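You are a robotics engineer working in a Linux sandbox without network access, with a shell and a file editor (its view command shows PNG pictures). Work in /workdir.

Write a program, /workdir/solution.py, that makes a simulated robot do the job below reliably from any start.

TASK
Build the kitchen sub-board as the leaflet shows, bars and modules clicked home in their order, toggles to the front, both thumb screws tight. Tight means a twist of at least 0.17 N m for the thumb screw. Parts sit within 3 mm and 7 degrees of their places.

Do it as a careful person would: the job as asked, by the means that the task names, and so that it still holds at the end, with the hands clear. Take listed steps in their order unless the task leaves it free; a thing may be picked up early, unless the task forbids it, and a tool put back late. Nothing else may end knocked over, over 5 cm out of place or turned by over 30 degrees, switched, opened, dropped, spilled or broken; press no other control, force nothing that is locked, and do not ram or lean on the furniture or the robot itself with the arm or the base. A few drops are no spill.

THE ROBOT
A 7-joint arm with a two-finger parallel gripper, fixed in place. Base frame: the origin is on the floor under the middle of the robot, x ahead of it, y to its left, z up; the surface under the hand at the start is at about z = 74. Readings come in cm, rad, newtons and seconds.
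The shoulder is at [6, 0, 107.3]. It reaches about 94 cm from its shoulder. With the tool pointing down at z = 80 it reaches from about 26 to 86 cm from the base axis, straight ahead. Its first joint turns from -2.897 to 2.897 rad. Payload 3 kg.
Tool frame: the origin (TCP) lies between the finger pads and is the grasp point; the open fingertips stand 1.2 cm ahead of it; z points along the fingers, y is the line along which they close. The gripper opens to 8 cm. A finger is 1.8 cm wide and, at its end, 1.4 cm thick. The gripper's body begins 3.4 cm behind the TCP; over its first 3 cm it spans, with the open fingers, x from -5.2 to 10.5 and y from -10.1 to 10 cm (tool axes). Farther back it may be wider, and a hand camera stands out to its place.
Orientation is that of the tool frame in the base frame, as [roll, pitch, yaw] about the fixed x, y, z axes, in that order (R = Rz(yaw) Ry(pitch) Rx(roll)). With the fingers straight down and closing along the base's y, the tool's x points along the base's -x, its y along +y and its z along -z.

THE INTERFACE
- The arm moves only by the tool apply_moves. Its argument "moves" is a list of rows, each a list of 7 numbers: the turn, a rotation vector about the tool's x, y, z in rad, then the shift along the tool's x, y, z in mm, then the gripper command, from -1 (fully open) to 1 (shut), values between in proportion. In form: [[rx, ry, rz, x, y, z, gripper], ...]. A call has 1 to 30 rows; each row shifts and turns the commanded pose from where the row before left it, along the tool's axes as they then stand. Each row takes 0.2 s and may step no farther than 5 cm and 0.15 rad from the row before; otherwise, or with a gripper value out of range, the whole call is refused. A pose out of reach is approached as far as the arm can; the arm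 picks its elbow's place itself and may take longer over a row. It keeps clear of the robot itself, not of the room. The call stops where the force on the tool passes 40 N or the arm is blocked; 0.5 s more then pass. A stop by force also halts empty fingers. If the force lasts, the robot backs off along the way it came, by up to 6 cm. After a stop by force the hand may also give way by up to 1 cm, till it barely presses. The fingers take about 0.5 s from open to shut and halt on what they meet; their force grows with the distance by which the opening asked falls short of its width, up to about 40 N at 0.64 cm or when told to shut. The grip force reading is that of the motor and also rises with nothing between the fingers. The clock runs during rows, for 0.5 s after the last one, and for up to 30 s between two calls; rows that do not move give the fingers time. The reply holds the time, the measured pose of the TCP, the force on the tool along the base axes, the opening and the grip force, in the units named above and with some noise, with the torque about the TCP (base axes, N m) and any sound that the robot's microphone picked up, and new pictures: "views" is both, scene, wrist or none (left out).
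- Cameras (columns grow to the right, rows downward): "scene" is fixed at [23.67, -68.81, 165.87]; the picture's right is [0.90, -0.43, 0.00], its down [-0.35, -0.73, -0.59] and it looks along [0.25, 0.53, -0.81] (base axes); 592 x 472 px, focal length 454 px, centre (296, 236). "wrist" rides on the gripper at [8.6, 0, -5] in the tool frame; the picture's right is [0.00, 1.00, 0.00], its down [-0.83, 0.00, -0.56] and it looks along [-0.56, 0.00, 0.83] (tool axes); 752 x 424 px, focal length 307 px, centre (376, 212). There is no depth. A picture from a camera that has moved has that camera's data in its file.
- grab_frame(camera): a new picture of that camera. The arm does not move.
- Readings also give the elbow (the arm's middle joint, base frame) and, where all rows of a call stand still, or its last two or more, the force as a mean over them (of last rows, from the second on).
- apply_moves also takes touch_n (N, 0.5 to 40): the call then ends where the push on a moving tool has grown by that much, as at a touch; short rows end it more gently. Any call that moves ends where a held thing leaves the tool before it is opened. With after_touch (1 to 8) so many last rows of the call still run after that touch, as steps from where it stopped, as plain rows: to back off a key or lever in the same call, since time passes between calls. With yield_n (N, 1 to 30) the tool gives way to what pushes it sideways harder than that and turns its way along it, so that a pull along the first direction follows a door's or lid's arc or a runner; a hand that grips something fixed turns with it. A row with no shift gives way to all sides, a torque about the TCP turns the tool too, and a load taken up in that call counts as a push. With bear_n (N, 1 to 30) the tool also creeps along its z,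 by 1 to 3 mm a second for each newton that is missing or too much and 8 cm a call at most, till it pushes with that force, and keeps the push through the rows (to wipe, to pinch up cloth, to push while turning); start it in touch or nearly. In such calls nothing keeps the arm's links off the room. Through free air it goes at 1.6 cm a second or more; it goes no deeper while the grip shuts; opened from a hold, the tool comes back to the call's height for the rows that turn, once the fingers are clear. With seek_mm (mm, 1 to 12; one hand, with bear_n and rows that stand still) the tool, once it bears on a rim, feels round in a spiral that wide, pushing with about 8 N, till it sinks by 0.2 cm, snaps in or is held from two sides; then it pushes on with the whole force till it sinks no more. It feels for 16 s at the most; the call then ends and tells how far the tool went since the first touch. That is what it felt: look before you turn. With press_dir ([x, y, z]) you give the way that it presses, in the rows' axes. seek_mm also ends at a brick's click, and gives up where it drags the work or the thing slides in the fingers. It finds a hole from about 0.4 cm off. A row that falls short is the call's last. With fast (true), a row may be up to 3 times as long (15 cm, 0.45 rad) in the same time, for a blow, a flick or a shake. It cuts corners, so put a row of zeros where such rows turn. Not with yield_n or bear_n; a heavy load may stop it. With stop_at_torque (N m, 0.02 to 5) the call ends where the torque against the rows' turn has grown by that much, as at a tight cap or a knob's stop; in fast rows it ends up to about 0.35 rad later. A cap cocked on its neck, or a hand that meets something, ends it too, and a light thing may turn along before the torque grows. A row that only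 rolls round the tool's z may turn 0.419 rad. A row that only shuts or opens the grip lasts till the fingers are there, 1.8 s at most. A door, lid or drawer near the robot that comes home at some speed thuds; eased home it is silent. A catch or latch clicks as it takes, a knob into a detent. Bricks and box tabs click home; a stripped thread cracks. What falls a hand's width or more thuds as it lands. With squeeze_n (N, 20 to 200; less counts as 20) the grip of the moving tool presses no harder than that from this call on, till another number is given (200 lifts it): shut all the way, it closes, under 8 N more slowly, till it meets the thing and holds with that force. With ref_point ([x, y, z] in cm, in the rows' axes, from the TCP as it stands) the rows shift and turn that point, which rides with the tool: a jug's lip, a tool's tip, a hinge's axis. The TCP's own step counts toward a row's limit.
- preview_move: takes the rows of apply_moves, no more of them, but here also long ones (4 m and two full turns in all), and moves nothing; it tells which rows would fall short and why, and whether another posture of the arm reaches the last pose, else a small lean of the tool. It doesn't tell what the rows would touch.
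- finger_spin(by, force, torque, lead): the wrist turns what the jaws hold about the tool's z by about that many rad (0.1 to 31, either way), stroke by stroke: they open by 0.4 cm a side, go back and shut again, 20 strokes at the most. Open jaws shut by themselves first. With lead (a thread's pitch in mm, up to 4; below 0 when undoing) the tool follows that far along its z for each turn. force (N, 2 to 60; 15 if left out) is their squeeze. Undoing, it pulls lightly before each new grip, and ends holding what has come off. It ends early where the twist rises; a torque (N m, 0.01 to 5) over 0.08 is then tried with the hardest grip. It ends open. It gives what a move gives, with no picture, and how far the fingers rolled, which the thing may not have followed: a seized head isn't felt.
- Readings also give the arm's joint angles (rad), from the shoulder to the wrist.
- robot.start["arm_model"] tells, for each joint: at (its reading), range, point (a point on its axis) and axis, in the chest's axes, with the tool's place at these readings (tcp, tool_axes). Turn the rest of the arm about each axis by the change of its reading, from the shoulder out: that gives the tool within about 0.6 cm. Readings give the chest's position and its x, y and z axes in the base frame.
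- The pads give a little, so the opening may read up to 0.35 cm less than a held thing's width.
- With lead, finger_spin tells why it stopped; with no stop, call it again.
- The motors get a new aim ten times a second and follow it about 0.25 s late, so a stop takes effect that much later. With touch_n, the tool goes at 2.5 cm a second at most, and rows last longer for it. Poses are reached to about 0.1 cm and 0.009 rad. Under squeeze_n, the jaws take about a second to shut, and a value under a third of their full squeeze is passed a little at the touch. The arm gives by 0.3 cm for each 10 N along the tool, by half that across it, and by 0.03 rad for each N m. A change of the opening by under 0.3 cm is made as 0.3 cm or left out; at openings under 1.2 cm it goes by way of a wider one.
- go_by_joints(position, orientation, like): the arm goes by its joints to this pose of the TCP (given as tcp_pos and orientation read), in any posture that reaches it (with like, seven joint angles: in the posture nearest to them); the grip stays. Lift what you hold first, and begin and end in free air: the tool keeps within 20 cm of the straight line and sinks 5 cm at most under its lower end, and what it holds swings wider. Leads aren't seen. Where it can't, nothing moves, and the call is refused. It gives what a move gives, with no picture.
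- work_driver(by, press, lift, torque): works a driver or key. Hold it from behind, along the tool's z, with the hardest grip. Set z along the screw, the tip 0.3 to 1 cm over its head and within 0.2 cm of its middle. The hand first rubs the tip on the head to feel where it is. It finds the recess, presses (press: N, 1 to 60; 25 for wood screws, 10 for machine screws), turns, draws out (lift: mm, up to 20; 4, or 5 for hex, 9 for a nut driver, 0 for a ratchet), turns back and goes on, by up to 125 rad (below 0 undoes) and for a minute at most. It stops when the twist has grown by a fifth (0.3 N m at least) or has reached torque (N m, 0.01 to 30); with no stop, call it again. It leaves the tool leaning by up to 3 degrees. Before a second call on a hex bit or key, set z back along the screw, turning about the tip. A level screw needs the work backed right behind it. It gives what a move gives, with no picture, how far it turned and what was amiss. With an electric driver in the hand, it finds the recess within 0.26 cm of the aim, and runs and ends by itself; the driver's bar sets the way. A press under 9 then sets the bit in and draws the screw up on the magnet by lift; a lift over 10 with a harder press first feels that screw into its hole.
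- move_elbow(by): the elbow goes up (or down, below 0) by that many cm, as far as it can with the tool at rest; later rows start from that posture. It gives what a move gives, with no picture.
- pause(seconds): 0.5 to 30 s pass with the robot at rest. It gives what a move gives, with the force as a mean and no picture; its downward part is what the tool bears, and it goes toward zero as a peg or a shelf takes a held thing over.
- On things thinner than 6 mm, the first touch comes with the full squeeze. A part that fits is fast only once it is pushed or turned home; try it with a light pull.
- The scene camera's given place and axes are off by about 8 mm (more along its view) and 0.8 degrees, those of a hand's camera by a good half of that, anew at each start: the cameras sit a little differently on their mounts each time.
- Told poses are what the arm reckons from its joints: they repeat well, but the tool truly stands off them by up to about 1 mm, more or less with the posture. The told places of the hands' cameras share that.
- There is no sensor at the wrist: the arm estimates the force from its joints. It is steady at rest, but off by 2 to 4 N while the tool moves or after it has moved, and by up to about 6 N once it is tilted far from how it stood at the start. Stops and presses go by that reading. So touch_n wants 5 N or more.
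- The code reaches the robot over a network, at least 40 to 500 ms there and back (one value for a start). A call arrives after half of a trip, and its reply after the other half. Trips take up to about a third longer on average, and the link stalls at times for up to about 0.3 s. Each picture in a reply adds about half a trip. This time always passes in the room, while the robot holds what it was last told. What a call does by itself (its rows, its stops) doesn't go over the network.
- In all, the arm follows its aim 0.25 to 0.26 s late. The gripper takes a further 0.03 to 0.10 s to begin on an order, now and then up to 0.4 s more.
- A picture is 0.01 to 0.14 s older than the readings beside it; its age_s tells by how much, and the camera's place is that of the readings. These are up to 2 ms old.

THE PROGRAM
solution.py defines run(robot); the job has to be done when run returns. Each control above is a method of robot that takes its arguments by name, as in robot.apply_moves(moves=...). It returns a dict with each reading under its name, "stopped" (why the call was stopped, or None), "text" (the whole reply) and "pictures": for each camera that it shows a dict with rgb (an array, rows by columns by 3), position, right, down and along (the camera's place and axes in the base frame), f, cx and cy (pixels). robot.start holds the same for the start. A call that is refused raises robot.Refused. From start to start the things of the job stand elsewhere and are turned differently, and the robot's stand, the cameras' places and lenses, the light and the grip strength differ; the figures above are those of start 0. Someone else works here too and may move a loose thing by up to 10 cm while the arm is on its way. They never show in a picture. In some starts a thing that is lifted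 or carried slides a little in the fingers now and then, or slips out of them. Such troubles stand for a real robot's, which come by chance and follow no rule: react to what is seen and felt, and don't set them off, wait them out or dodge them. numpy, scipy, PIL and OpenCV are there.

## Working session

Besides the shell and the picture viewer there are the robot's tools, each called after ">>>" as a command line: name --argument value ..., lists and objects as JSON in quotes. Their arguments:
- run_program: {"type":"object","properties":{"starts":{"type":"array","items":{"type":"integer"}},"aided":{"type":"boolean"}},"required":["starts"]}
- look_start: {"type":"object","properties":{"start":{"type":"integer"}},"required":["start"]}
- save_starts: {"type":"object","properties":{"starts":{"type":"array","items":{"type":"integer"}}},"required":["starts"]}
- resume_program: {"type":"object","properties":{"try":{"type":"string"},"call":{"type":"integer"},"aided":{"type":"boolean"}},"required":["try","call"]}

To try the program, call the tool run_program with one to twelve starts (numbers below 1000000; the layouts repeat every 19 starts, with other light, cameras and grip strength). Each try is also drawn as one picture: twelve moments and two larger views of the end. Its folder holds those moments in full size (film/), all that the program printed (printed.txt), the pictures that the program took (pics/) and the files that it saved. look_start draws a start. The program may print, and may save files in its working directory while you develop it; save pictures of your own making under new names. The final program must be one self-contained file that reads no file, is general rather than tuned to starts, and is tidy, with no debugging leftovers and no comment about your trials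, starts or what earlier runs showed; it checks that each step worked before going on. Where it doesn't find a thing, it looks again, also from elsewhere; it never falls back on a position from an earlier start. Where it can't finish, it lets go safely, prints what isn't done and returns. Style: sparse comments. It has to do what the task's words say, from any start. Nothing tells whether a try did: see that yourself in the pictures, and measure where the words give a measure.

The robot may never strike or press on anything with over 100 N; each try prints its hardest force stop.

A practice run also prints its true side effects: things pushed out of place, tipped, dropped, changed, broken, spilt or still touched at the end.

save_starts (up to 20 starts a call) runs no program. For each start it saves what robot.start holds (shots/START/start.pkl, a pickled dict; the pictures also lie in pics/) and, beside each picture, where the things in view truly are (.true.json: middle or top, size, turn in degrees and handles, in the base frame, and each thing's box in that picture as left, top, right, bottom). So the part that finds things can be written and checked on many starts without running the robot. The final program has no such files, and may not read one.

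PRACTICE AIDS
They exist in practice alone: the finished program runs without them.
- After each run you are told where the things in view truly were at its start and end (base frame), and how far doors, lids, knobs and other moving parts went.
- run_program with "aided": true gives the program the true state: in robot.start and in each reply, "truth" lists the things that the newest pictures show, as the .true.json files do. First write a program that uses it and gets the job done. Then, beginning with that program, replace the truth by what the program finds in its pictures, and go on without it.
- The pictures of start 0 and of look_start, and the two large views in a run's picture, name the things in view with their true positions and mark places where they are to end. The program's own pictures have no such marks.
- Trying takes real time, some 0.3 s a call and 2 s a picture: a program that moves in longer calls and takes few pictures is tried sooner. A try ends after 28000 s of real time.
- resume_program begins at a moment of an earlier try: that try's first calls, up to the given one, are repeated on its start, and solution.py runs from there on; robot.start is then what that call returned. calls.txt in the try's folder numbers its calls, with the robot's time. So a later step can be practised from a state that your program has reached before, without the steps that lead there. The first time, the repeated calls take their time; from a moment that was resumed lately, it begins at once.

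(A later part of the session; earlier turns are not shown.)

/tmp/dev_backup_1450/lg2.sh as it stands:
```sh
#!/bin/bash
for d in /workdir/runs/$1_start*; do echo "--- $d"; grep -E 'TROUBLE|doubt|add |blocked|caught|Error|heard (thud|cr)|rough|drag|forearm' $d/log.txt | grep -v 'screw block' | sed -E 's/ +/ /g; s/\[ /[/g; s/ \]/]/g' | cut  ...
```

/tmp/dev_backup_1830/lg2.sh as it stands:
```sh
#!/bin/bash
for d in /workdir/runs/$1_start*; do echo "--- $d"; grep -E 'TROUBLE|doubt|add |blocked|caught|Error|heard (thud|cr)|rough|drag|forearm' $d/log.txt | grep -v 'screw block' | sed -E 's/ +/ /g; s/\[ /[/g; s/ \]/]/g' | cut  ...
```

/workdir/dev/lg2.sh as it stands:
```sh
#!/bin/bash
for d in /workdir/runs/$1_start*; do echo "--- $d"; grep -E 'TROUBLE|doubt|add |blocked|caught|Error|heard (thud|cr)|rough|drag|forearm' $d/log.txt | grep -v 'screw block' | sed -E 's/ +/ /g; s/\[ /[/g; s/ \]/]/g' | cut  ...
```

```bash
cd /workdir/dev; ./lg2.sh 042 200 | head -230
```

```text
--- /workdir/runs/042_start2
155 TROUBLE DROPPED on table [59.39 17.18 79.8] t=397
167 add neutral bar 0.43 [62.09 15.91 75.18] [0. 0. 1.]
167 add neutral bar 0.44 [62.09 15.91 75.2] [0.01 0. 1.]
179 TROUBLE DROPPED on table [59.36 17.23 79.65] t=470
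191 add neutral bar 0.70 [62.49 17.65 74.69] [-0. 1. 0.]
204 TROUBLE DROPPED in channel [44.55 36.92 79.89] t=530
216 add neutral bar 0.71 [44.4 36.57 76.19] [0. 1. 0.05]
216 == neutral bar rough [0. 0.87 2.91] 7.65 [0.] [44.4 36.57 76.19] t=555
249 add neutral bar 0.75 [62.1 14.96 74.69] [-0. 1. 0.]
262 TROUBLE DROPPED in channel [41.88 39.72 79.86] t=682
274 add neutral bar 0.75 [41.93 39.72 76.22] [0. -1. 0.02]
274 == drag neutral bar [-3.5 -5.76 2.2] [1. 0.01 0.] [-3.5 -5.9 4.1] [-0. -1.2 -0.] True
283 dragged [-0.05 -0.95 -0.71] [5.2 7.3 3.9] 
285 TROUBLE the arm was stopped on its way [40.84 39.82 78.45] t=753
287 TROUBLE the arm was stopped on its way [40.87 40.56 79.55] t=755
298 add neutral bar 0.75 [41.78 39.53 76.29] [0. 1. 0.02]
298 == drag neutral bar [-3.47 -6.01 2.28] [-1. -0.01 0.] [-3.04 -5.72 4.18] [-1.21 -0.7 -0.] True
307 dragged [-1.12 -0.61 -0.81] [1.8 -2.2 7.6] 
320 add neutral bar 0.72 [41.34 39.77 76.25] [0.01 1. 0.04]
320 == neutral bar rough [0.01 0.78 2.89] 7.65 [0.] [41.34 39.77 76.25] t=857
350 add neutral bar 0.73 [68.86 8.15 74.69] [0. 1. 0.]
437 TROUBLE DROPPED on table [59.39 17.23 79.78] t=1140
449 add earth bar 0.76 [61.81 17.45 74.69] [-0. 1. 0.]
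461 TROUBLE DROPPED in channel [43.89 38.16 79.99] t=1197
473 add earth bar 0.72 [43.38 37.22 76.2] [0. 1. 0.06]
473 == earth bar rough [0. 0.86 2.91] 7.65 [0.] [43.38 37.22 76.2] t=1222
502 add earth bar 0.78 [62.17 14.95 74.69] [0. 1. -0.]
513 TROUBLE DROPPED in channel [48.1 34.34 79.98] t=1331
526 add earth bar 0.69 [48.11 34.38 76.25] [-0. 1. 0.01]
526 == drag earth bar [4.62 -5.16 2.23] [1. -0.04 -0.] [4.62 -5.29 4.13] [0.6 1.04 0.] True
535 dragged [0.53 1.04 -0.74] [-5.1 -1.6 9.3] 
548 add earth bar 0.67 [48.46 34.44 76.24] [-0. -1. 0.02]
548 == earth bar rough [-0. -0.68 2.88] 7.65 [0.] [48.46 34.44 76.24] t=1438
576 add earth bar 0.79 [68.84 8.14 74.69] [-0. 1. 0.]
--- /workdir/runs/042_start71
160 TROUBLE DROPPED on table [44.34 -36.2 79.88] t=406
173 add neutral bar 0.76 [44.32 -32.37 74.69] [0. 1. 0.]
186 TROUBLE DROPPED in channel [52.81 9.35 79.93] t=472
198 add neutral bar 0.78 [52.78 9.41 76.29] [-0.01 -1. 0.03]
198 == drag neutral bar [-4.43 -5.72 2.26] [1. -0.04 -0.01] [-4.33 -5.81 4.17] [0.7 -1.21 -0.] True
206 dragged [0.57 -1.05 -0.76] [6. 4.5 4.7] 
218 add neutral bar 0.76 [52.59 9.2 76.31] [-0. 1. 0.02]
218 == drag neutral bar [-4.22 -5.91 2.28] [-1. 0.04 -0.] [1.52 -5.91 3.02] [-2.7 0. -0.] False
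227 dragged [-2.38 0.02 -0.02] [0.9 0. 0.2] 
239 add neutral bar 0.76 [52.52 11.44 76.27] [0. 1. 0.02]
239 == drag neutral bar [-6.46 -5.98 2.24] [-1. -0. 0.] [-6.36 -6.07 4.14] [0.6 -1.04 -0.] True
251 dragged [0.48 -0.66 -0.72] [12. 3.7 0.4] 
265 add neutral bar 0.78 [52.44 11.35 76.29] [-0.01 -1. 0.01]
265 == drag neutral bar [-6.36 -6.06 2.26] [1. 0. -0.01] [-6.57 -6.16 4.16] [2.42 1.4 0.] True
273 dragged [0.24 0.16 -0.75] [0.6 -0.7 2.1] stopped in row 3: the force on the tool changed by as much as was aske
285 add neutral bar 0.73 [52.58 11.31 76.3] [0. -1. 0.01]
285 == drag neutral bar [-6.33 -5.91 2.28] [1. 0.01 0.] [-6.23 -6.01 4.17] [-2. 3.46 0.] True
297 dragged [-2. 3.32 -0.91] [-1.8 -0.6 0.3] 
310 add neutral bar 0.77 [53.38 11.96 76.28] [0. -1. 0.]
310 == drag neutral bar [-6.98 -5.12 2.26] [1. 0.02 0.] [-6.88 -5.21 4.15] [2.42 -1.4 -0.] True
318 dragged [1.12 -0.67 -0.74] [-0.8 -0.9 4.7] stopped in row 6: the force on the tool changed by as much as was aske
330 add neutral bar 0.75 [53.32 11.66 76.36] [-0. -1. -0.]
330 == drag neutral bar [-6.67 -5.18 2.33] [1. 0.02 -0.] [-6.58 -4.97 4.22] [0.6 1.04 0.] True
337 dragged [0.57 1.02 -0.82] [-2.9 0.7 8.3] 
350 add neutral bar 0.73 [53.64 11.6 76.3] [-0.01 1. 0.01]
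350 == drag neutral bar [-6.61 -4.86 2.28] [-1. -0.01 -0.01] [-6.22 -4.65 4.18] [-0. -2.2 -0.] True
362 dragged [0.02 -2.15 -0.78] [3.7 -0.7 3.8] 
374 add neutral bar 0.79 [53.08 11.5 76.3] [0.01 1. 0.03]
374 == drag neutral bar [-6.52 -5.42 2.27] [-1. -0.01 0.01] [-5.52 -5.21 4.18] [-3.46 -2. -0.] True
385 dragged [-1.75 -0.97 -0.77] [-3.1 -0.2 7.1] stopped in row 5: the force on the tool changed by as much as was aske
397 add neutral bar 0.79 [53.07 12.01 76.26] [-0. 1. 0.02]
397 == drag neutral bar [-7.03 -5.43 2.23] [-1. -0.01 -0.] [-6.93 -5.22 4.13] [-0. -1.6 -0.] True
407 dragged [0.03 -1.37 -0.72] [5.2 1.2 3.2] 
409 TROUBLE the arm was stopped on its way [52.68 10.65 78.36] t=1238
421 add neutral bar 0.78 [52.81 12.03 76.23] [-0. -1. 0.02]
421 == drag neutral bar [-7.05 -5.68 2.21] [1. 0. -0.] [-7.25 -5.78 4.11] [2.42 1.4 0.] True
428 dragged [0.1 0.16 -0.7] [1.3 -0.5 0.5] stopped in row 3: the force on the tool passed its limit at 40 N (the 
441 add neutral bar 0.72 [52.8 12.02 76.34] [-0. -1. 0.01]
441 == drag neutral bar [-7.03 -5.7 2.31] [1. 0.01 -0.] [-6.94 -5.8 4.2] [-0. 4. 0.] True
448 dragged [-0.07 0.95 -0.77] [-0.9 -0.3 -0.2] stopped in row 6: the force on the tool passed its limit at 40 N (the 
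461 add neutral bar 0.75 [53.11 12.05 76.29] [-0. -1. 0.01]
461 == drag neutral bar [-7.07 -5.39 2.27] [1. 0.01 -0.] [-6.67 -5.18 4.16] [-4. 0. -0.] True
468 dragged [-0.31 0.04 -0.74] [1.1 -1.6 -1.1] stopped in row 4: the force on the tool passed its limit at 40 N (the 
481 add neutral bar 0.80 [53.24 12.16 76.27] [-0. -1. 0.01]
481 == drag neutral bar [-7.18 -5.26 2.24] [1. -0. -0.] [-6.18 -5.06 4.13] [-4. 0. -0.] True
489 dragged [-0.37 -0.03 -0.73] [1. -0.4 2.9] stopped in row 3: the force on the tool changed by as much as was aske
502 add neutral bar 0.79 [53.31 12.3 76.24] [-0.02 1. 0.]
502 TROUBLE the neutral bar cannot be taken [54.92 14.83 96.61] t=1562
514 add neutral bar 0.75 [53.31 12.28 76.28] [0. -1. 0.01]
514 == drag neutral bar [-7.3 -5.18 2.26] [1. -0.01 0.] [-7.5 -4.98 4.15] [2.42 -1.4 -0.] True
523 dragged [2.37 -1.37 -0.74] [3. 3.9 5.] 
536 add neutral bar 0.77 [53.17 11.54 76.33] [-0. -1. 0.02]
536 == drag neutral bar [-6.56 -5.32 2.3] [1. -0.01 -0.] [-6.16 -4.82 4.2] [-0. -1.6 -0.] True
548 dragged [-0.04 -1.45 -0.79] [3.9 0.8 4.] 
560 add neutral bar 0.77 [52.78 11.61 76.29] [-0. -1. 0.03]
560 == drag neutral bar [-6.62 -5.72 2.26] [1. -0.02 -0.] [-7.43 -5.21 4.17] [1.56 -0.9 -0.] True
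572 dragged [1.52 -0.88 -0.76] [0.8 1.6 5.2] 
584 add neutral bar 0.75 [52.49 11.03 76.29] [-0. -1. 0.01]
584 == drag neutral bar [-6.04 -6.01 2.26] [1. -0. -0.] [-11.29 -3.91 3.58] [1.3 -0.75 -0.] False
592 dragged [1.04 -0.6 0.05] [1.2 0.1 0.] 
606 add neutral bar 0.71 [52.15 9.99 76.24] [-0.01 -1. 0.03]
606 == drag neutral bar [-5.01 -6.35 2.21] [1. 0.06 -0.01] [-5.22 -6.44 4.12] [3.29 1.9 0.] True
614 dragged [0.75 0.51 -0.7] [-0.7 0.8 2.2] stopped in row 6: the force on the tool passed its limit at 40 N (the 
626 add neutral bar 0.73 [52.37 9.79 76.29] [-0. -1. 0.03]
626 == drag neutral bar [-4.81 -6.13 2.26] [1. 0.05 -0.] [-4.41 -6.23 4.17] [6.6 -0. 0.] True
635 dragged [1.89 0.04 -0.76] [0.9 0.8 0.] stopped in row 4: the force on the tool passed its limit at 40 N (the 
647 add neutral bar 0.73 [52.66 9.14 76.31] [-0. -1. 0.]
647 == drag neutral bar [-4.16 -5.84 2.28] [1. 0.04 -0.] [-3.76 -5.33 4.17] [-0.6 -1.04 -0.] True
657 dragged [-0.21 -0.34 -0.69] [1.4 -0.9 0.4] stopped in row 4: the force on the tool changed by as much as was aske
670 add neutral bar 0.80 [52.61 9.24 76.25] [-0. -1. 0.02]
670 == drag neutral bar [-4.26 -5.89 2.23] [1. 0.05 -0.] [-9.47 -5.89 3.55] [3.9 -0. 0.] False
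680 dragged [3.7 -0.05 0.07] [1.7 -1.5 -0.4] 
693 add neutral bar 0.75 [52.59 5.63 76.31] [0. 1. 0.02]
693 == drag neutral bar [-0.65 -5.91 2.28] [-1. 0. 0.] [-0.55 -6.01 4.18] [-0. -1.2 -0.] True
703 dragged [0.09 -1.13 -0.78] [2.4 -2.3 5.4] 
705 TROUBLE the arm was stopped on its way [51.4 5.45 78.52] t=2301
707 TROUBLE the arm was stopped on its way [51.41 5.02 79.09] t=2303
709 TROUBLE the arm was stopped on its way [51.43 5. 79.18] t=2306
--- /workdir/runs/042_start73
166 TROUBLE DROPPED on table [64.36 5.3 79.89] t=421
179 add neutral bar 0.82 [67. 3.73 74.69] [-0. 1. 0.]
187 TROUBLE it slipped out of the fingers [67.06 3.66 86.58] t=481
199 add neutral bar 0.82 [67.38 -6.2 74.69] [-0. 1. 0.]
210 TROUBLE DROPPED in channel [38.97 35.99 80.02] t=537
223 add neutral bar 0.73 [39.01 35.97 76.34] [-0. 1. 0.01]
223 == drag neutral bar [-2.82 -5.5 2.31] [1. 0.07 -0.] [-2.82 -5.64 4.2] [0. 1.4 0.] True
231 dragged [-0.02 0.89 -0.8] [0.2 -0.6 1.6] stopped in row 5: the force on the tool passed its limit at 40 N (the 
244 add neutral bar 0.73 [39.19 36.16 76.32] [-0. 1. 0.01]
244 == drag neutral bar [-2.83 -5.23 2.28] [1. 0.08 -0.] [-8.1 -5.23 3.02] [6.5 -0. 0.] False
256 dragged [6.29 0.05 0.06] [0.4 -0.3 -1.] 
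269 add neutral bar 0.71 [43.54 31.73 76.34] [0. 1. -0.02]
269 == drag neutral bar [3.38 -5.3 2.31] [1. -0. 0.] [3.38 -5.43 4.22] [0. 1.2 0.] True
278 dragged [-0.1 0.45 -0.82] [0.9 -0.7 2.3] stopped in row 4: the force on the tool passed its limit at 40 N (the 
291 add neutral bar 0.71 [43.7 31.88 76.31] [0. -1. -0.01]
291 == neutral bar rough [0. -0.73 2.86] 7.65 [0.] [43.7 31.88 76.31] t=820
324 add neutral bar 0.78 [68.61 4.7 74.69] [-0. 1. -0.]
401 TROUBLE the earth bar is not between the fingers [55.99 11.35 75.47] t=1084
413 add earth bar 0.79 [52.72 5.66 74.69] [-0. 1. -0.]
425 TROUBLE DROPPED in channel [38.86 36.13 79.79] t=1148
439 add earth bar 0.70 [38.85 36.11 76.25] [0. -1. -0.02]
439 == drag earth bar [-3.07 -5.48 2.24] [-1. -0.01 0.] [-3.28 -5.4 4.15] [-1.56 0.9 -0.] True
447 dragged [-1.26 0.75 -0.72] [-0.8 0.6 3.6] stopped in row 4: the force on the tool changed by as much as was aske
460 add earth bar 0.73 [38.82 36.64 76.29] [-0. 1. -0.01]
460 == earth bar rough [-0. 0.85 2.85] 7.65 [0.] [38.82 36.64 76.29] t=1263
492 add earth bar 0.88 [60.23 13.24 74.69] [0. 1. -0.]
506 TROUBLE DROPPED in channel [44.38 30.55 79.86] t=1396
518 add earth bar 0.82 [44.41 30.44 76.3] [0.01 1. 0.]
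518 == drag earth bar [4.87 -5.56 2.29] [-1. 0.01 0.01] [4.87 -5.27 4.19] [-0. -1.4 -0.] True
528 dragged [-0. -1.21 -0.72] [4.7 4.3 3.4] 
541 add earth bar 0.81 [44.18 30.22 76.32] [0.01 1. 0.02]
541 == drag earth bar [4.87 -5.87 2.3] [-1. 0.01 0.01] [5.08 -5.8 4.21] [-1.56 -0.9 -0.] True
553 dragged [-1.55 -0.97 -0.76] [2. -0.7 5.4] 
565 add earth bar 0.82 [43.68 30.47 76.26] [0.01 1. 0.02]
565 == earth bar rough [0.01 0.81 2.87] 7.65 [0.] [43.68 30.47 76.26] t=1585
581 heard thud
581 TROUBLE it slipped out of the fingers [66.9 9.94 86.41] t=1637
593 add earth bar 0.64 [62.08 14.19 75.18] [0. -0. 1.]
--- /workdir/runs/042_start9
80 heard thud
80 TROUBLE it slipped out of the fingers [63.74 35.09 86.9] t=239
93 add grommet 0.68 [67.05 33.52 74.49] [-0. 1. 0.]
215 TROUBLE the grommet is upside down [61.62 46.87 85.4] t=572
239 TROUBLE it slipped out of the fingers [3.97 71.07 87.46] t=636
251 add grommet 0.63 [8.68 71.23 75.23] [0. 0. 1.]
286 TROUBLE the grommet does not go in [61.6 46.6 81.14] t=762
348 TROUBLE DROPPED on table [69.63 28.48 81.72] t=937
361 add neutral bar 0.65 [63.69 29.74 74.69] [-0. 1. -0.]
374 TROUBLE DROPPED in channel [43.64 45.14 79.97] t=1012
386 add neutral bar 0.71 [44. 45.4 76.32] [-0. -0.99 -0.17]
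386 == drag neutral bar [-5.96 -5.29 2.27] [-0.99 0.17 -0.] [-6.18 -5.21 4.34] [-3.46 2. 0.] True
397 dragged [-2.68 1.5 -0.93] [-2.5 0.1 0.9] stopped in row 4: the force on the tool passed its limit at 40 N (the 
410 add neutral bar 0.69 [43.72 45.77 76.3] [-0. 1. 0.01]
410 == drag neutral bar [-6.42 -5.22 2.25] [1. -0.09 -0.] [-6.21 -5.14 4.15] [1.8 0. -0.] True
421 dragged [1.72 -0.03 -0.75] [-3.6 1.7 6.2] 
433 add neutral bar 0.63 [44.39 45.4 76.27] [-0. 1. -0.01]
433 == drag neutral bar [-5.69 -5. 2.22] [1. -0.05 -0.] [-5.47 -4.93 4.12] [1.8 0. -0.] True
441 dragged [0.82 0.03 -0.72] [-2.3 -1.1 2.8] stopped in row 4: the force on the tool changed by as much as was aske
453 add neutral bar 0.63 [44.62 45.27 76.32] [0. -1. -0.02]
453 == drag neutral bar [-5.43 -4.94 2.27] [-1. 0.03 0.] [-5.43 -5.07 4.19] [0.9 -1.56 -0.] True
463 dragged [0.18 -0.45 -0.77] [-2.8 0.8 1.4] stopped in row 4: the force on the tool changed by as much as was aske
475 add neutral bar 0.63 [44.62 45.17 76.26] [0. -1. -0.]
475 == drag neutral bar [-5.36 -5.01 2.21] [-1. 0.02 0.] [-5.57 -4.93 4.11] [-1.21 0.7 0.] True
483 dragged [-0.65 0.36 -0.69] [-1.3 0.9 0.1] stopped in row 5: the force on the tool passed its limit at 40 N (the 
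496 add neutral bar 0.64 [44.59 45.4 76.31] [-0. -1. -0.01]
496 == drag neutral bar [-5.54 -4.86 2.26] [-1. -0.01 -0.] [-5.54 -5. 4.16] [-0. 4. 0.] True
504 dragged [0.1 0.58 -0.75] [-2.5 -0.3 1.8] stopped in row 4: the force on the tool changed by as much as was aske
516 add neutral bar 0.72 [44.61 45.43 76.31] [-0.01 1. 0.]
516 == drag neutral bar [-5.56 -4.83 2.26] [1. 0. -0.01] [-6.2 -4.75 4.16] [-1.2 -2.08 -0.] True
527 dragged [-1.1 -2.03 -0.75] [0.3 0.2 3.6] 
539 add neutral bar 0.65 [44.05 45.46 76.26] [0. -1. -0.01]
539 == drag neutral bar [-5.97 -5.21 2.22] [-1. 0. 0.] [-5.33 -5.13 4.12] [-4. -0. 0.] True
548 dragged [-0.61 0.02 -0.69] [-2.4 1.3 2.4] stopped in row 5: the force on the tool changed by as much as was aske
560 add neutral bar 0.68 [44.03 45.7 76.27] [-0. 1. 0.01]
560 == drag neutral bar [-6.15 -5.05 2.22] [1. 0. -0.] [-6.36 -4.55 4.12] [1.1 -1.91 -0.] True
572 dragged [1.16 -2.03 -0.71] [-2.6 1.9 3.4] 
584 add neutral bar 0.62 [44. 45.11 76.31] [-0.01 1. -0.]
584 == drag neutral bar [-5.76 -5.49 2.26] [1. -0.01 -0.01] [-5.97 -5.84 4.16] [0.8 1.39 0.] True
593 dragged [0.11 0.26 -0.75] [-2.4 0.4 1.3] stopped in row 3: the force on the tool changed by as much as was aske
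606 add neutral bar 0.65 [44.13 45.17 76.26] [0.01 -1. 0.02]
606 TROUBLE the neutral bar cannot be taken [47.77 45.12 96.37] t=1897
618 add neutral bar 0.65 [44.15 45.18 76.28] [-0.01 1. -0.03]
618 == drag neutral bar [-5.7 -5.33 2.23] [1. -0. -0.01] [-5.92 -5.68 4.15] [0.7 1.21 0.] True
626 dragged [0.17 0.27 -0.75] [-3.9 1.5 2.1] stopped in row 3: the force on the tool changed by as much as was aske
639 add neutral bar 0.67 [44.39 45.3 76.29] [0. 1. 0.02]
639 == drag neutral bar [-5.62 -5.08 2.24] [1. 0. -0.] [-5.4 -5.01 4.15] [1.8 0. -0.] True
652 dragged [1.8 0.03 -0.72] [-5. 2.1 5.] 
664 add neutral bar 0.63 [45.1 44.99 76.28] [0. -1. -0.04]
664 == drag neutral bar [-4.89 -4.79 2.23] [-1. 0. 0.] [0.82 -4.79 3.15] [-3.1 -0. 0.] False
674 dragged [-2.87 -0.04 -0.06] [-2.5 1. -1.] 
688 add neutral bar 0.60 [43.19 46.75 76.29] [-0. -1. -0.]
688 == drag neutral bar [-7.49 -4.9 2.24] [-1. -0.01 -0.] [-7.28 -4.83 4.14] [4. 0. -0.] True
700 dragged [3.89 0.06 -0.73] [-4.8 2.3 5.] 
713 add neutral bar 0.64 [44.01 46.07 76.28] [-0. 1. -0.05]
713 == drag neutral bar [-6.43 -4.8 2.23] [1. -0. -0.01] [-6.86 -4.93 4.18] [10.6 0. -0.] True
728 dragged [2.42 0.01 -0.79] [-1.9 -0.2 3.2] stopped in row 6: the force on the tool changed by as much as was aske
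741 add neutral bar 0.61 [44.54 45.53 76.28] [-0. 1. -0.08]
741 == drag neutral bar [-5.68 -4.81 2.23] [1. -0. -0.] [-4.61 -4.74 4.2] [-1.2 -2.08 -0.] True
752 dragged [-0.96 -1.82 -0.83] [4.1 2.1 2.] 
765 add neutral bar 0.64 [44.06 45.61 76.29] [-0. 1. -0.01]
765 == drag neutral bar [-6.07 -5.09 2.25] [1. -0. -0.] [-6.71 -4.59 4.15] [-1.39 0.8 0.] True
774 dragged [-0.64 0.39 -0.74] [-3. -0.7 3.1] stopped in row 4: the force on the tool changed by as much as was aske
786 add neutral bar 0.60 [44.1 45.86 76.25] [-0. -1. 0.]
786 == drag neutral bar [-6.22 -4.89 2.2] [-1. -0. -0.] [-6.22 -5.46 4.09] [-0. 4. 0.] True
795 dragged [-0.02 0.41 -0.7] [-2. 0.7 0.2] stopped in row 4: the force on the tool passed its limit at 40 N (the 
807 add neutral bar 0.68 [44.14 45.91 76.29] [0. -1. -0.02]
807 == drag neutral bar [-6.22 -4.83 2.24] [-1. -0. 0.] [-7.08 -4.96 4.15] [0.9 -1.56 -0.] True
818 dragged [0.93 -1.66 -0.77] [-3.7 1.6 3.8] 
831 add neutral bar 0.65 [44.08 45.39 76.31] [0. 1. 0.01]
831 == drag neutral bar [-5.9 -5.24 2.26] [1. -0.01 -0.] [-4.62 -5.38 4.15] [-4. -0. 0.] True
841 dragged [-0.56 0.02 -0.77] [-2.5 0.1 2.2] stopped in row 4: the force on the tool changed by as much as was aske
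854 add neutral bar 0.64 [43.98 45.6 76.26] [-0. -1. 0.01]
854 TROUBLE the neutral bar cannot be taken [43.48 48.04 96.36] t=2849
866 add neutral bar 0.64 [43.98 45.6 76.34] [0. 1. 0.02]
866 == drag neutral bar [-6.12 -5.16 2.29] [1. -0.01 -0.] [-7.18 -5.08 4.19] [1.8 0. -0.] True
```

```bash
cd /workdir/dev; cat x10.py; cat harness.py; cat x4.py; ls ../runs/042_start71 | head -30
```

```text
class Job(Job):
    """Lays the bars flat into the front channel again and again, and ends after the bars."""
    def __init__(self, robot):
        super().__init__(robot)
        self.rng = np.random.default_rng(int(robot.start['pictures']['wrist']['rgb'].sum()))
        self.left, self.tries = {NEUTRAL: 2, EARTH: 2}, 0
        self.steps = self.steps[:6]
    def advance(self, step):
        arm, rng = self.arm, self.rng
        for th in self.loose(step.kind) if self.left.get(step.kind) else ():
            if not self.in_case(th) and abs(th.T[2, 1]) > 0.95:
                move = self.planner.best(th, lambda g, w: np.where(tilts(th.T @ g) < 0.1, np.abs(g[:, 0, 3]), np.inf) + np.where(np.abs(g[:, 1, 2]) > 0.99, 0, np.inf))
                if move:
                    self.take(move); step.moves = 0; self.left[step.kind] -= 1
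                    R = flat(0, 0, 0, rng.normal(0, 0.07) + np.pi * rng.integers(2))
                    opts = [self.case.T @ pose((rng.uniform(-6.5, 8.5), rng.uniform(-6.0, -5.2), 4.3)) @ R @ NEUTRAL.resting(s * Y) @ inv(self.hold) for s in (1, -1)]
                    T = min(opts, key=lambda T: tilts(T[None])[0])
                    self.travel(self.raised(T)); arm.follow([T], step=1, touch_n=8); arm.least = 0.0; arm.jaws(arm.width + 1.2)
                    raise Trouble('DROPPED in channel')
        return super().advance(step)
    def insert(self, step):
        if self.left.get(step.kind) and self.tries < 9:
            self.tries += 1; step.moves = 0; arm = self.arm
            p = self.planner.free_spots(self.held, None)[0][0]
            opts = np.array([flat(*p, t) @ pose(R=rot(X * s)) @ inv(self.hold) for t in np.arange(8) * np.pi / 4 for s in (0.8, -0.8)])
            T = opts[self.planner.reach_cost(opts + 4 * LIFT).argmin()]; T = shifted(T, Z * (0.6 - table_room(T[None], 2)[0]))
            self.travel(self.raised(T)); arm.follow([T], step=1); arm.least = 0.0; arm.jaws(arm.width + 1.5)
            raise Trouble('DROPPED on table')
        super().insert(step)


import pickle, time, glob, os, sys, traceback
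np.set_printoptions(precision=2, suppress=True, linewidth=200)
KINDS = {k.name: k for k in LOOSE + [BLOCK, CASE, LEAFLET]}
class Counter:
    def __init__(self, robot): self._r, self.n, self.start, self.Refused, self.truth = robot, 0, robot.start, robot.Refused, []
    def __getattr__(self, name):
        f = getattr(self._r, name)
        def call(**k):
            r = f(**k); self.n += 1
            if r.get('truth'): self.truth = r['truth']
            return r
        return call
ROBOT = None
def note(*a):
    s = ' '.join(['%d' % ROBOT.n] + [str('%.2f' % x if isinstance(x, (float, np.floating)) else x) for x in a])
    open('log.txt', 'a').write(s + '\n')
    if str(a[0]).startswith(('DONE', 'real')): print(s[:150], flush=True)
class Pk(pickle.Pickler):
    def persistent_id(self, o):
        if isinstance(o, Kind): return ('k', o.name)
        if isinstance(o, Shape):
            for k in KINDS.values():
                if k.shape is o: return ('s', k.name)
        if isinstance(o, Counter): return ('r', 0)
        if isinstance(o, type) and o.__name__ in ('Job', 'Arm', 'Thing', 'Planner', 'Kinematics', 'Move', 'View'): return ('c', o.__name__)
class Un(pickle.Unpickler):
    def persistent_load(self, p):
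        return KINDS[p[1]] if p[0] == 'k' else KINDS[p[1]].shape if p[0] == 's' else ROBOT if p[0] == 'r' else globals()[p[1]]
def checkpoint(job, name=''):
    reply, job.arm.reply = job.arm.reply, None
    Pk(open('ck%d.pkl' % ROBOT.n, 'wb')).dump((ROBOT.n, job)); job.arm.reply = reply
    open('checkpoints.txt', 'a').write('%d %s\n' % (ROBOT.n, name))
def restore(run, n):
    n, job = Un(open(glob.glob('/workdir/runs/%s*/ck%d.pkl' % (run, n))[0], 'rb')).load()
    ROBOT.n = n; job.arm.reply = ROBOT.start
    return job
def keep(name, view, items):
    pickle.dump(dict(rgb=view.rgb, tool=view.tool, mount=view.mount, opening=view.opening, f=view.f,
                     items=[([k.name for k in KINDS.values() if k.shape is s][0], T) for s, T in items]), open('v%04d_%s.pkl' % (ROBOT.n, name), 'wb'))
def stock_dump(job, views, point):
    pickle.dump(dict(point=point, truth=ROBOT.truth, things=[(t.kind.name, t.T, t.merit, t.fitted) for t in job.things], mount=job.arm.mount,
                     views=[dict(rgb=v.rgb, tool=v.tool, opening=v.opening, f=v.f) for v in views]), open('stock%04d.pkl' % ROBOT.n, 'wb'))
main = run
def run(robot):
    global ROBOT
    ROBOT = Counter(robot); t = time.time()
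    try: main(ROBOT)
    except Exception: note(traceback.format_exc()); print(traceback.format_exc()[-200:])
    import resource
    note('real %.0fs cpu %.0fs %d MB' % (time.time() - t, time.process_time(), resource.getrusage(0).ru_maxrss // 1024))
calls.txt
film
film.png
log.txt
pics
printed.txt
solution.py
stock0173.pkl
stock0198.pkl
stock0218.pkl
stock0239.pkl
stock0265.pkl
stock0285.pkl
stock0310.pkl
stock0330.pkl
stock0350.pkl
stock0374.pkl
stock0397.pkl
stock0421.pkl
stock0441.pkl
stock0461.pkl
stock0481.pkl
stock0502.pkl
stock0514.pkl
stock0536.pkl
stock0560.pkl
stock0584.pkl
stock0606.pkl
stock0626.pkl
stock0647.pkl
```

```bash
cd /workdir/runs; sed -n '/^693 /,$p' 042_start71/log.txt | cut -c1-220 | head -50; echo; grep -nE '^(69[3-9]|70[0-9]|71[0-9])\b' 042_start71/calls.txt | cut -c1-260; cat 042_start71/printed.txt | tail -20 | cut -c1-300
```

```text
693 anyhow neutral bar [0.75 0.47 0.38 0.38] [0]
693 add neutral bar 0.75 [52.59  5.63 76.31] [0.   1.   0.02]
693   slide 0.25 0 [-0.  -0.6 -0. ] [-0.  -0.6 -0. ] True
693 == drag neutral bar [-0.65 -5.91  2.28] [-1.  0.  0.] [-0.55 -6.01  4.18] [-0.  -1.2 -0. ] True
695   relook 0.73/0.60 [ 0.4  -0.24  0.  ] 0.28
702     leg [ 0.04  0.   -0.79] [ 0.2 -1.4  5.5]
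703   dragged [ 0.09 -1.13 -0.78] [ 2.4 -2.3  5.4] 
705 TROUBLE the arm was stopped on its way [51.4   5.45 78.52] t=2301
707 TROUBLE the arm was stopped on its way [51.41  5.02 79.09] t=2303
709 TROUBLE the arm was stopped on its way [51.43  5.   79.18] t=2306
710 real 1525s cpu 719s 666 MB

693:693 2253.2 s apply_moves
694:694 2283.5 s apply_moves
695:695 2284.6 s apply_moves
696:696 2286.5 s apply_moves
697:697 2290.0 s apply_moves
698:698 2291.1 s apply_moves
699:699 2292.2 s apply_moves
700:700 2293.4 s apply_moves
701:701 2295.5 s apply_moves
702:702 2296.5 s apply_moves
703:703 2298.2 s apply_moves
704:704 2299.4 s apply_moves
705:705 2300.7 s apply_moves
706:706 2302.0 s apply_moves
707:707 2303.4 s apply_moves
708:708 2304.7 s apply_moves
709:709 2306.0 s apply_moves
710:710 2307.3 s apply_moves
Looking again (neutral bar): DROPPED on table.
Looking again (neutral bar): DROPPED in channel.
Looking again (neutral bar): the arm was stopped on its way.
Looking again (neutral bar): the neutral bar cannot be taken.
Looking again (neutral bar): the arm was stopped on its way.
Looking again (neutral bar): the arm was stopped on its way.
Stopped: the arm was stopped on its way.
Not done: neutral bar, earth bar.
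710 real 1525s cpu 719s 666 MB
```

```bash
cd /workdir/dev; ./lg2.sh 042 200 | tail -n +231 | head -120
```

```text
878 dragged [1.86 -0.02 -0.8] [-3.4 2.7 4.3] 
890 add neutral bar 0.65 [44.58 45.33 76.29] [-0. 1. -0.02]
890 == drag neutral bar [-5.5 -4.92 2.25] [1. 0.01 -0.] [-4.65 -5.06 4.16] [1.8 0. -0.] True
901 dragged [1.8 -0.01 -0.75] [-4.7 1.5 5.6] 
913 add neutral bar 0.65 [45.14 44.89 76.33] [0. 1. -0.02]
913 == drag neutral bar [-4.8 -4.84 2.28] [1. 0. -0.] [-9.99 -5.24 3.21] [1.7 0. -0.] False
921 dragged [1.39 -0.04 0.07] [-2.9 0.5 -0.4] 
934 add neutral bar 0.62 [46.12 43.91 76.3] [-0. 1. 0.02]
934 == neutral bar rough [-0. 0.81 2.87] 7.65 [0.] [46.12 43.91 76.3] t=3166
965 add neutral bar 0.78 [69. 25.4 74.69] [0. 1. 0.]
979 TROUBLE DROPPED in channel [53.67 35.43 79.87] t=3311
992 add neutral bar 0.68 [53.72 35.43 76.28] [-0. -1. -0.04]
992 == drag neutral bar [7.96 -5.47 2.23] [-1. -0.02 -0.] [7.75 -5.4 4.16] [-1.56 0.9 0.] True
1004 dragged [-0.83 0.49 -0.76] [-2. 0.3 2.3] stopped in row 2: the force on the tool changed by as much as was aske
1016 add neutral bar 0.71 [53.78 35.77 76.27] [0. -1. -0.02]
1016 == drag neutral bar [7.76 -5.19 2.22] [-1. -0.02 0.] [7.76 -5.32 4.13] [-0.9 -1.56 -0.] True
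1027 dragged [-0.85 -1.47 -0.74] [1.3 0.8 3.7] 
1040 add neutral bar 0.66 [53.4 35.77 76.28] [0. -1. -0.09]
1040 == drag neutral bar [7.49 -5.46 2.23] [-1. -0.01 0.] [7.71 -5.38 4.21] [2.25 1.3 0.] True
1051 dragged [1.51 0.83 -0.82] [-2.5 -0.1 3.5] stopped in row 3: the force on the tool changed by as much as was aske
1064 add neutral bar 0.65 [54.29 35.75 76.29] [0. -1. -0.07]
1064 == drag neutral bar [8.13 -4.84 2.24] [-1. -0.01 0.] [8.35 -4.76 4.19] [-1.8 -0. 0.] True
1074 dragged [-1.8 0.03 -0.8] [-1.2 -1.1 2.2] 
1086 add neutral bar 0.71 [53.91 36.14 76.3] [-0. -1. -0.02]
1086 == neutral bar rough [-3.36 -1.32 1.16] 2.55 [0.] [53.91 36.14 76.3] t=3694
1120 add neutral bar 0.74 [78.66 28.53 74.69] [-0. 1. 0.]
1199 TROUBLE DROPPED in channel [43.53 45.17 79.68] t=4015
1212 add earth bar 0.67 [43.74 45.45 76.27] [0. 1. 0.01]
1212 == drag earth bar [-6.18 -5.41 2.23] [1. 0.08 0.] [-6.18 -5.54 4.13] [0.8 1.39 0.] True
1219 dragged [0.19 0.28 -0.74] [-3.5 0.1 5.2] stopped in row 4: the force on the tool changed by as much as was aske
1231 add earth bar 0.64 [43.97 45.57 76.23] [0. -1. 0.01]
1231 == drag earth bar [-6.11 -5.16 2.19] [-1. -0.08 0.] [-6.75 -5.51 4.09] [-0.6 1.04 0.] True
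1238 dragged [-0.57 1.06 -0.72] [-1.4 -1.4 7.2] 
1251 add earth bar 0.69 [44. 45.9 76.28] [-0. -1. 0.03]
1251 == drag earth bar [-6.31 -4.9 2.25] [-1. -0.02 -0.] [-4.61 -4.62 4.15] [-1.2 -2.08 -0.] True
1261 dragged [-1.09 -1.94 -0.77] [3.8 1.8 4.5] 
1273 add earth bar 0.67 [43.44 45.94 76.34] [0. 1. 0.03]
1273 == drag earth bar [-6.74 -5.27 2.3] [1. 0.01 0.] [-7.17 -5.41 4.21] [1.8 0. -0.] True
1285 dragged [1.75 0.04 -0.84] [-4.7 1.2 6.9] 
1298 add earth bar 0.67 [44.1 45.69 76.28] [-0. 1. 0.01]
1298 == drag earth bar [-6.1 -4.98 2.24] [1. 0.02 -0.] [-6.31 -4.48 4.14] [1.1 -1.91 -0.] True
1310 dragged [1.04 -1.81 -0.75] [-1.7 2.5 0.5] 
1322 add earth bar 0.67 [44.14 45.09 76.28] [0. -1. -0.]
1322 == drag earth bar [-5.65 -5.37 2.24] [-1. -0. 0.] [-4.58 -4.87 4.14] [-2.08 -1.2 -0.] True
1331 dragged [-2.05 -1.14 -0.74] [-2.1 -0.9 6.5] 
1343 add earth bar 0.66 [43.53 45.48 76.25] [-0. -1. 0.]
1343 == drag earth bar [-6.36 -5.54 2.21] [-1. -0.03 -0.] [-7.21 -5.25 4.1] [-0. -1.4 -0.] True
1351 dragged [0.03 -1.21 -0.71] [2.6 5.1 2.] 
1364 add earth bar 0.70 [43.26 45.21 76.28] [0. 1. 0.01]
1364 == drag earth bar [-6.35 -5.91 2.24] [1. 0.03 0.] [-5.72 -5.84 4.14] [1.8 0. -0.] True
1373 dragged [1.84 -0.06 -0.76] [-3.4 1.5 5.] stopped in row 4: the force on the tool changed by as much as was aske
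1386 add earth bar 0.70 [44. 44.89 76.27] [-0. 1. -0.02]
1386 == drag earth bar [-5.6 -5.62 2.23] [1. 0.01 -0.] [-5.18 -5.76 4.15] [2.25 1.3 0.] True
1394 dragged [1.88 1.05 -0.75] [-3.9 0.4 4.6] stopped in row 6: the force on the tool changed by as much as was aske
1406 add earth bar 0.70 [44.77 44.86 76.28] [0. 1. 0.03]
1406 == drag earth bar [-5.04 -5.1 2.24] [1. 0.03 0.] [-4.4 -5.45 4.15] [-1.21 0.7 0.] True
1414 dragged [-1.31 0.66 -0.77] [-3.6 -1.9 6.] 
1426 add earth bar 0.68 [44.7 45.26 76.26] [-0. -1. 0.04]
1426 == drag earth bar [-5.37 -4.86 2.22] [-1. -0.01 -0.] [-4.09 -5.43 4.14] [0.9 -1.56 -0.] True
1435 dragged [0.75 -1.37 -0.77] [-0.7 9.6 2.] 
1437 TROUBLE the arm was stopped on its way [44.48 43.42 78.58] t=4959
1439 TROUBLE the arm was stopped on its way [44.51 43.9 79.89] t=4962
1451 add earth bar 0.65 [44.73 44.92 76.29] [0. -1. 0.05]
1451 == drag earth bar [-5.11 -5.09 2.25] [-1. -0. 0.] [-5.11 -5.65 4.17] [0.6 1.04 0.] True
1460 dragged [0.47 1. -0.79] [-8.9 0.3 6.5] 
1473 add earth bar 0.69 [44.99 45.03 76.25] [-0. -1. 0.04]
1473 == drag earth bar [-5. -4.83 2.22] [-1. -0. -0.] [-3.51 -4.75 4.13] [-1.2 -2.08 -0.] True
1484 dragged [-1.14 -1.93 -0.73] [1.9 1.4 5.3] 
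1496 add earth bar 0.66 [44.34 45.12 76.26] [-0. -1. 0.01]
1496 TROUBLE the earth bar cannot be taken [44.78 44.3 96.36] t=5180
1508 add earth bar 0.69 [44.33 45.1 76.34] [0. -1. 0.03]
1508 == drag earth bar [-5.52 -5.24 2.3] [-1. 0.01 0.] [-6.8 -5.8 4.21] [1.56 0.9 0.] True
1517 dragged [0.72 0.34 -0.83] [-3.7 0.6 3.3] stopped in row 4: the force on the tool changed by as much as was aske
1529 add earth bar 0.67 [44.66 45.09 76.29] [0. -1. 0.03]
1529 == drag earth bar [-5.28 -5.02 2.25] [-1. 0.01 0.] [-4.43 -5.58 4.15] [1.56 -0.9 -0.] True
1542 dragged [1.5 -0.9 -0.75] [-4.4 3.5 2.3] 
1554 add earth bar 0.67 [45.03 44.61 76.32] [0. -1. 0.01]
1554 == drag earth bar [-4.68 -5.09 2.28] [-1. -0. 0.] [-4.25 -5.65 4.18] [0.6 1.04 0.] True
1568 dragged [0.44 0.71 -0.77] [-3.4 0.1 3.2] stopped in row 5: the force on the tool changed by as much as was aske
1580 add earth bar 0.68 [45.25 44.73 76.28] [0. -1. 0.03]
1580 == earth bar rough [0. -0.78 2.89] 7.65 [0.] [45.25 44.73 76.28] t=5504
1607 add earth bar 0.80 [58.69 15.16 74.69] [0. 1. 0.]
1619 TROUBLE DROPPED in channel [46.19 43.22 79.86] t=5624
1632 add earth bar 0.64 [46.19 43.18 76.3] [0. -1. 0.03]
1632 == drag earth bar [-2.85 -5.28 2.26] [-1. 0.07 0.] [-2.85 -5.42 4.17] [-0. 1.2 0.] True
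1640 dragged [0.01 0.34 -0.8] [-3.4 0.8 1.1] stopped in row 4: the force on the tool passed its limit at 40 N (the 
1653 add earth bar 0.67 [46.35 43.32 76.3] [0. -1. 0.]
1653 == drag earth bar [-2.83 -5.07 2.26] [-1. 0.07 0.] [-3.05 -5. 4.16] [-1.04 0.6 0.] True
1660 dragged [-0.55 0.38 -0.73] [-4.4 0.5 0.7] stopped in row 5: the force on the tool passed its limit at 40 N (the 
1673 add earth bar 0.64 [46.34 43.6 76.31] [0. -1. 0.02]
1673 == earth bar rough [0. -0.81 2.88] 7.65 [0.] [46.34 43.6 76.31] t=5824
1707 add earth bar 0.81 [68.91 25.32 74.69] [0. 1. -0.]
```

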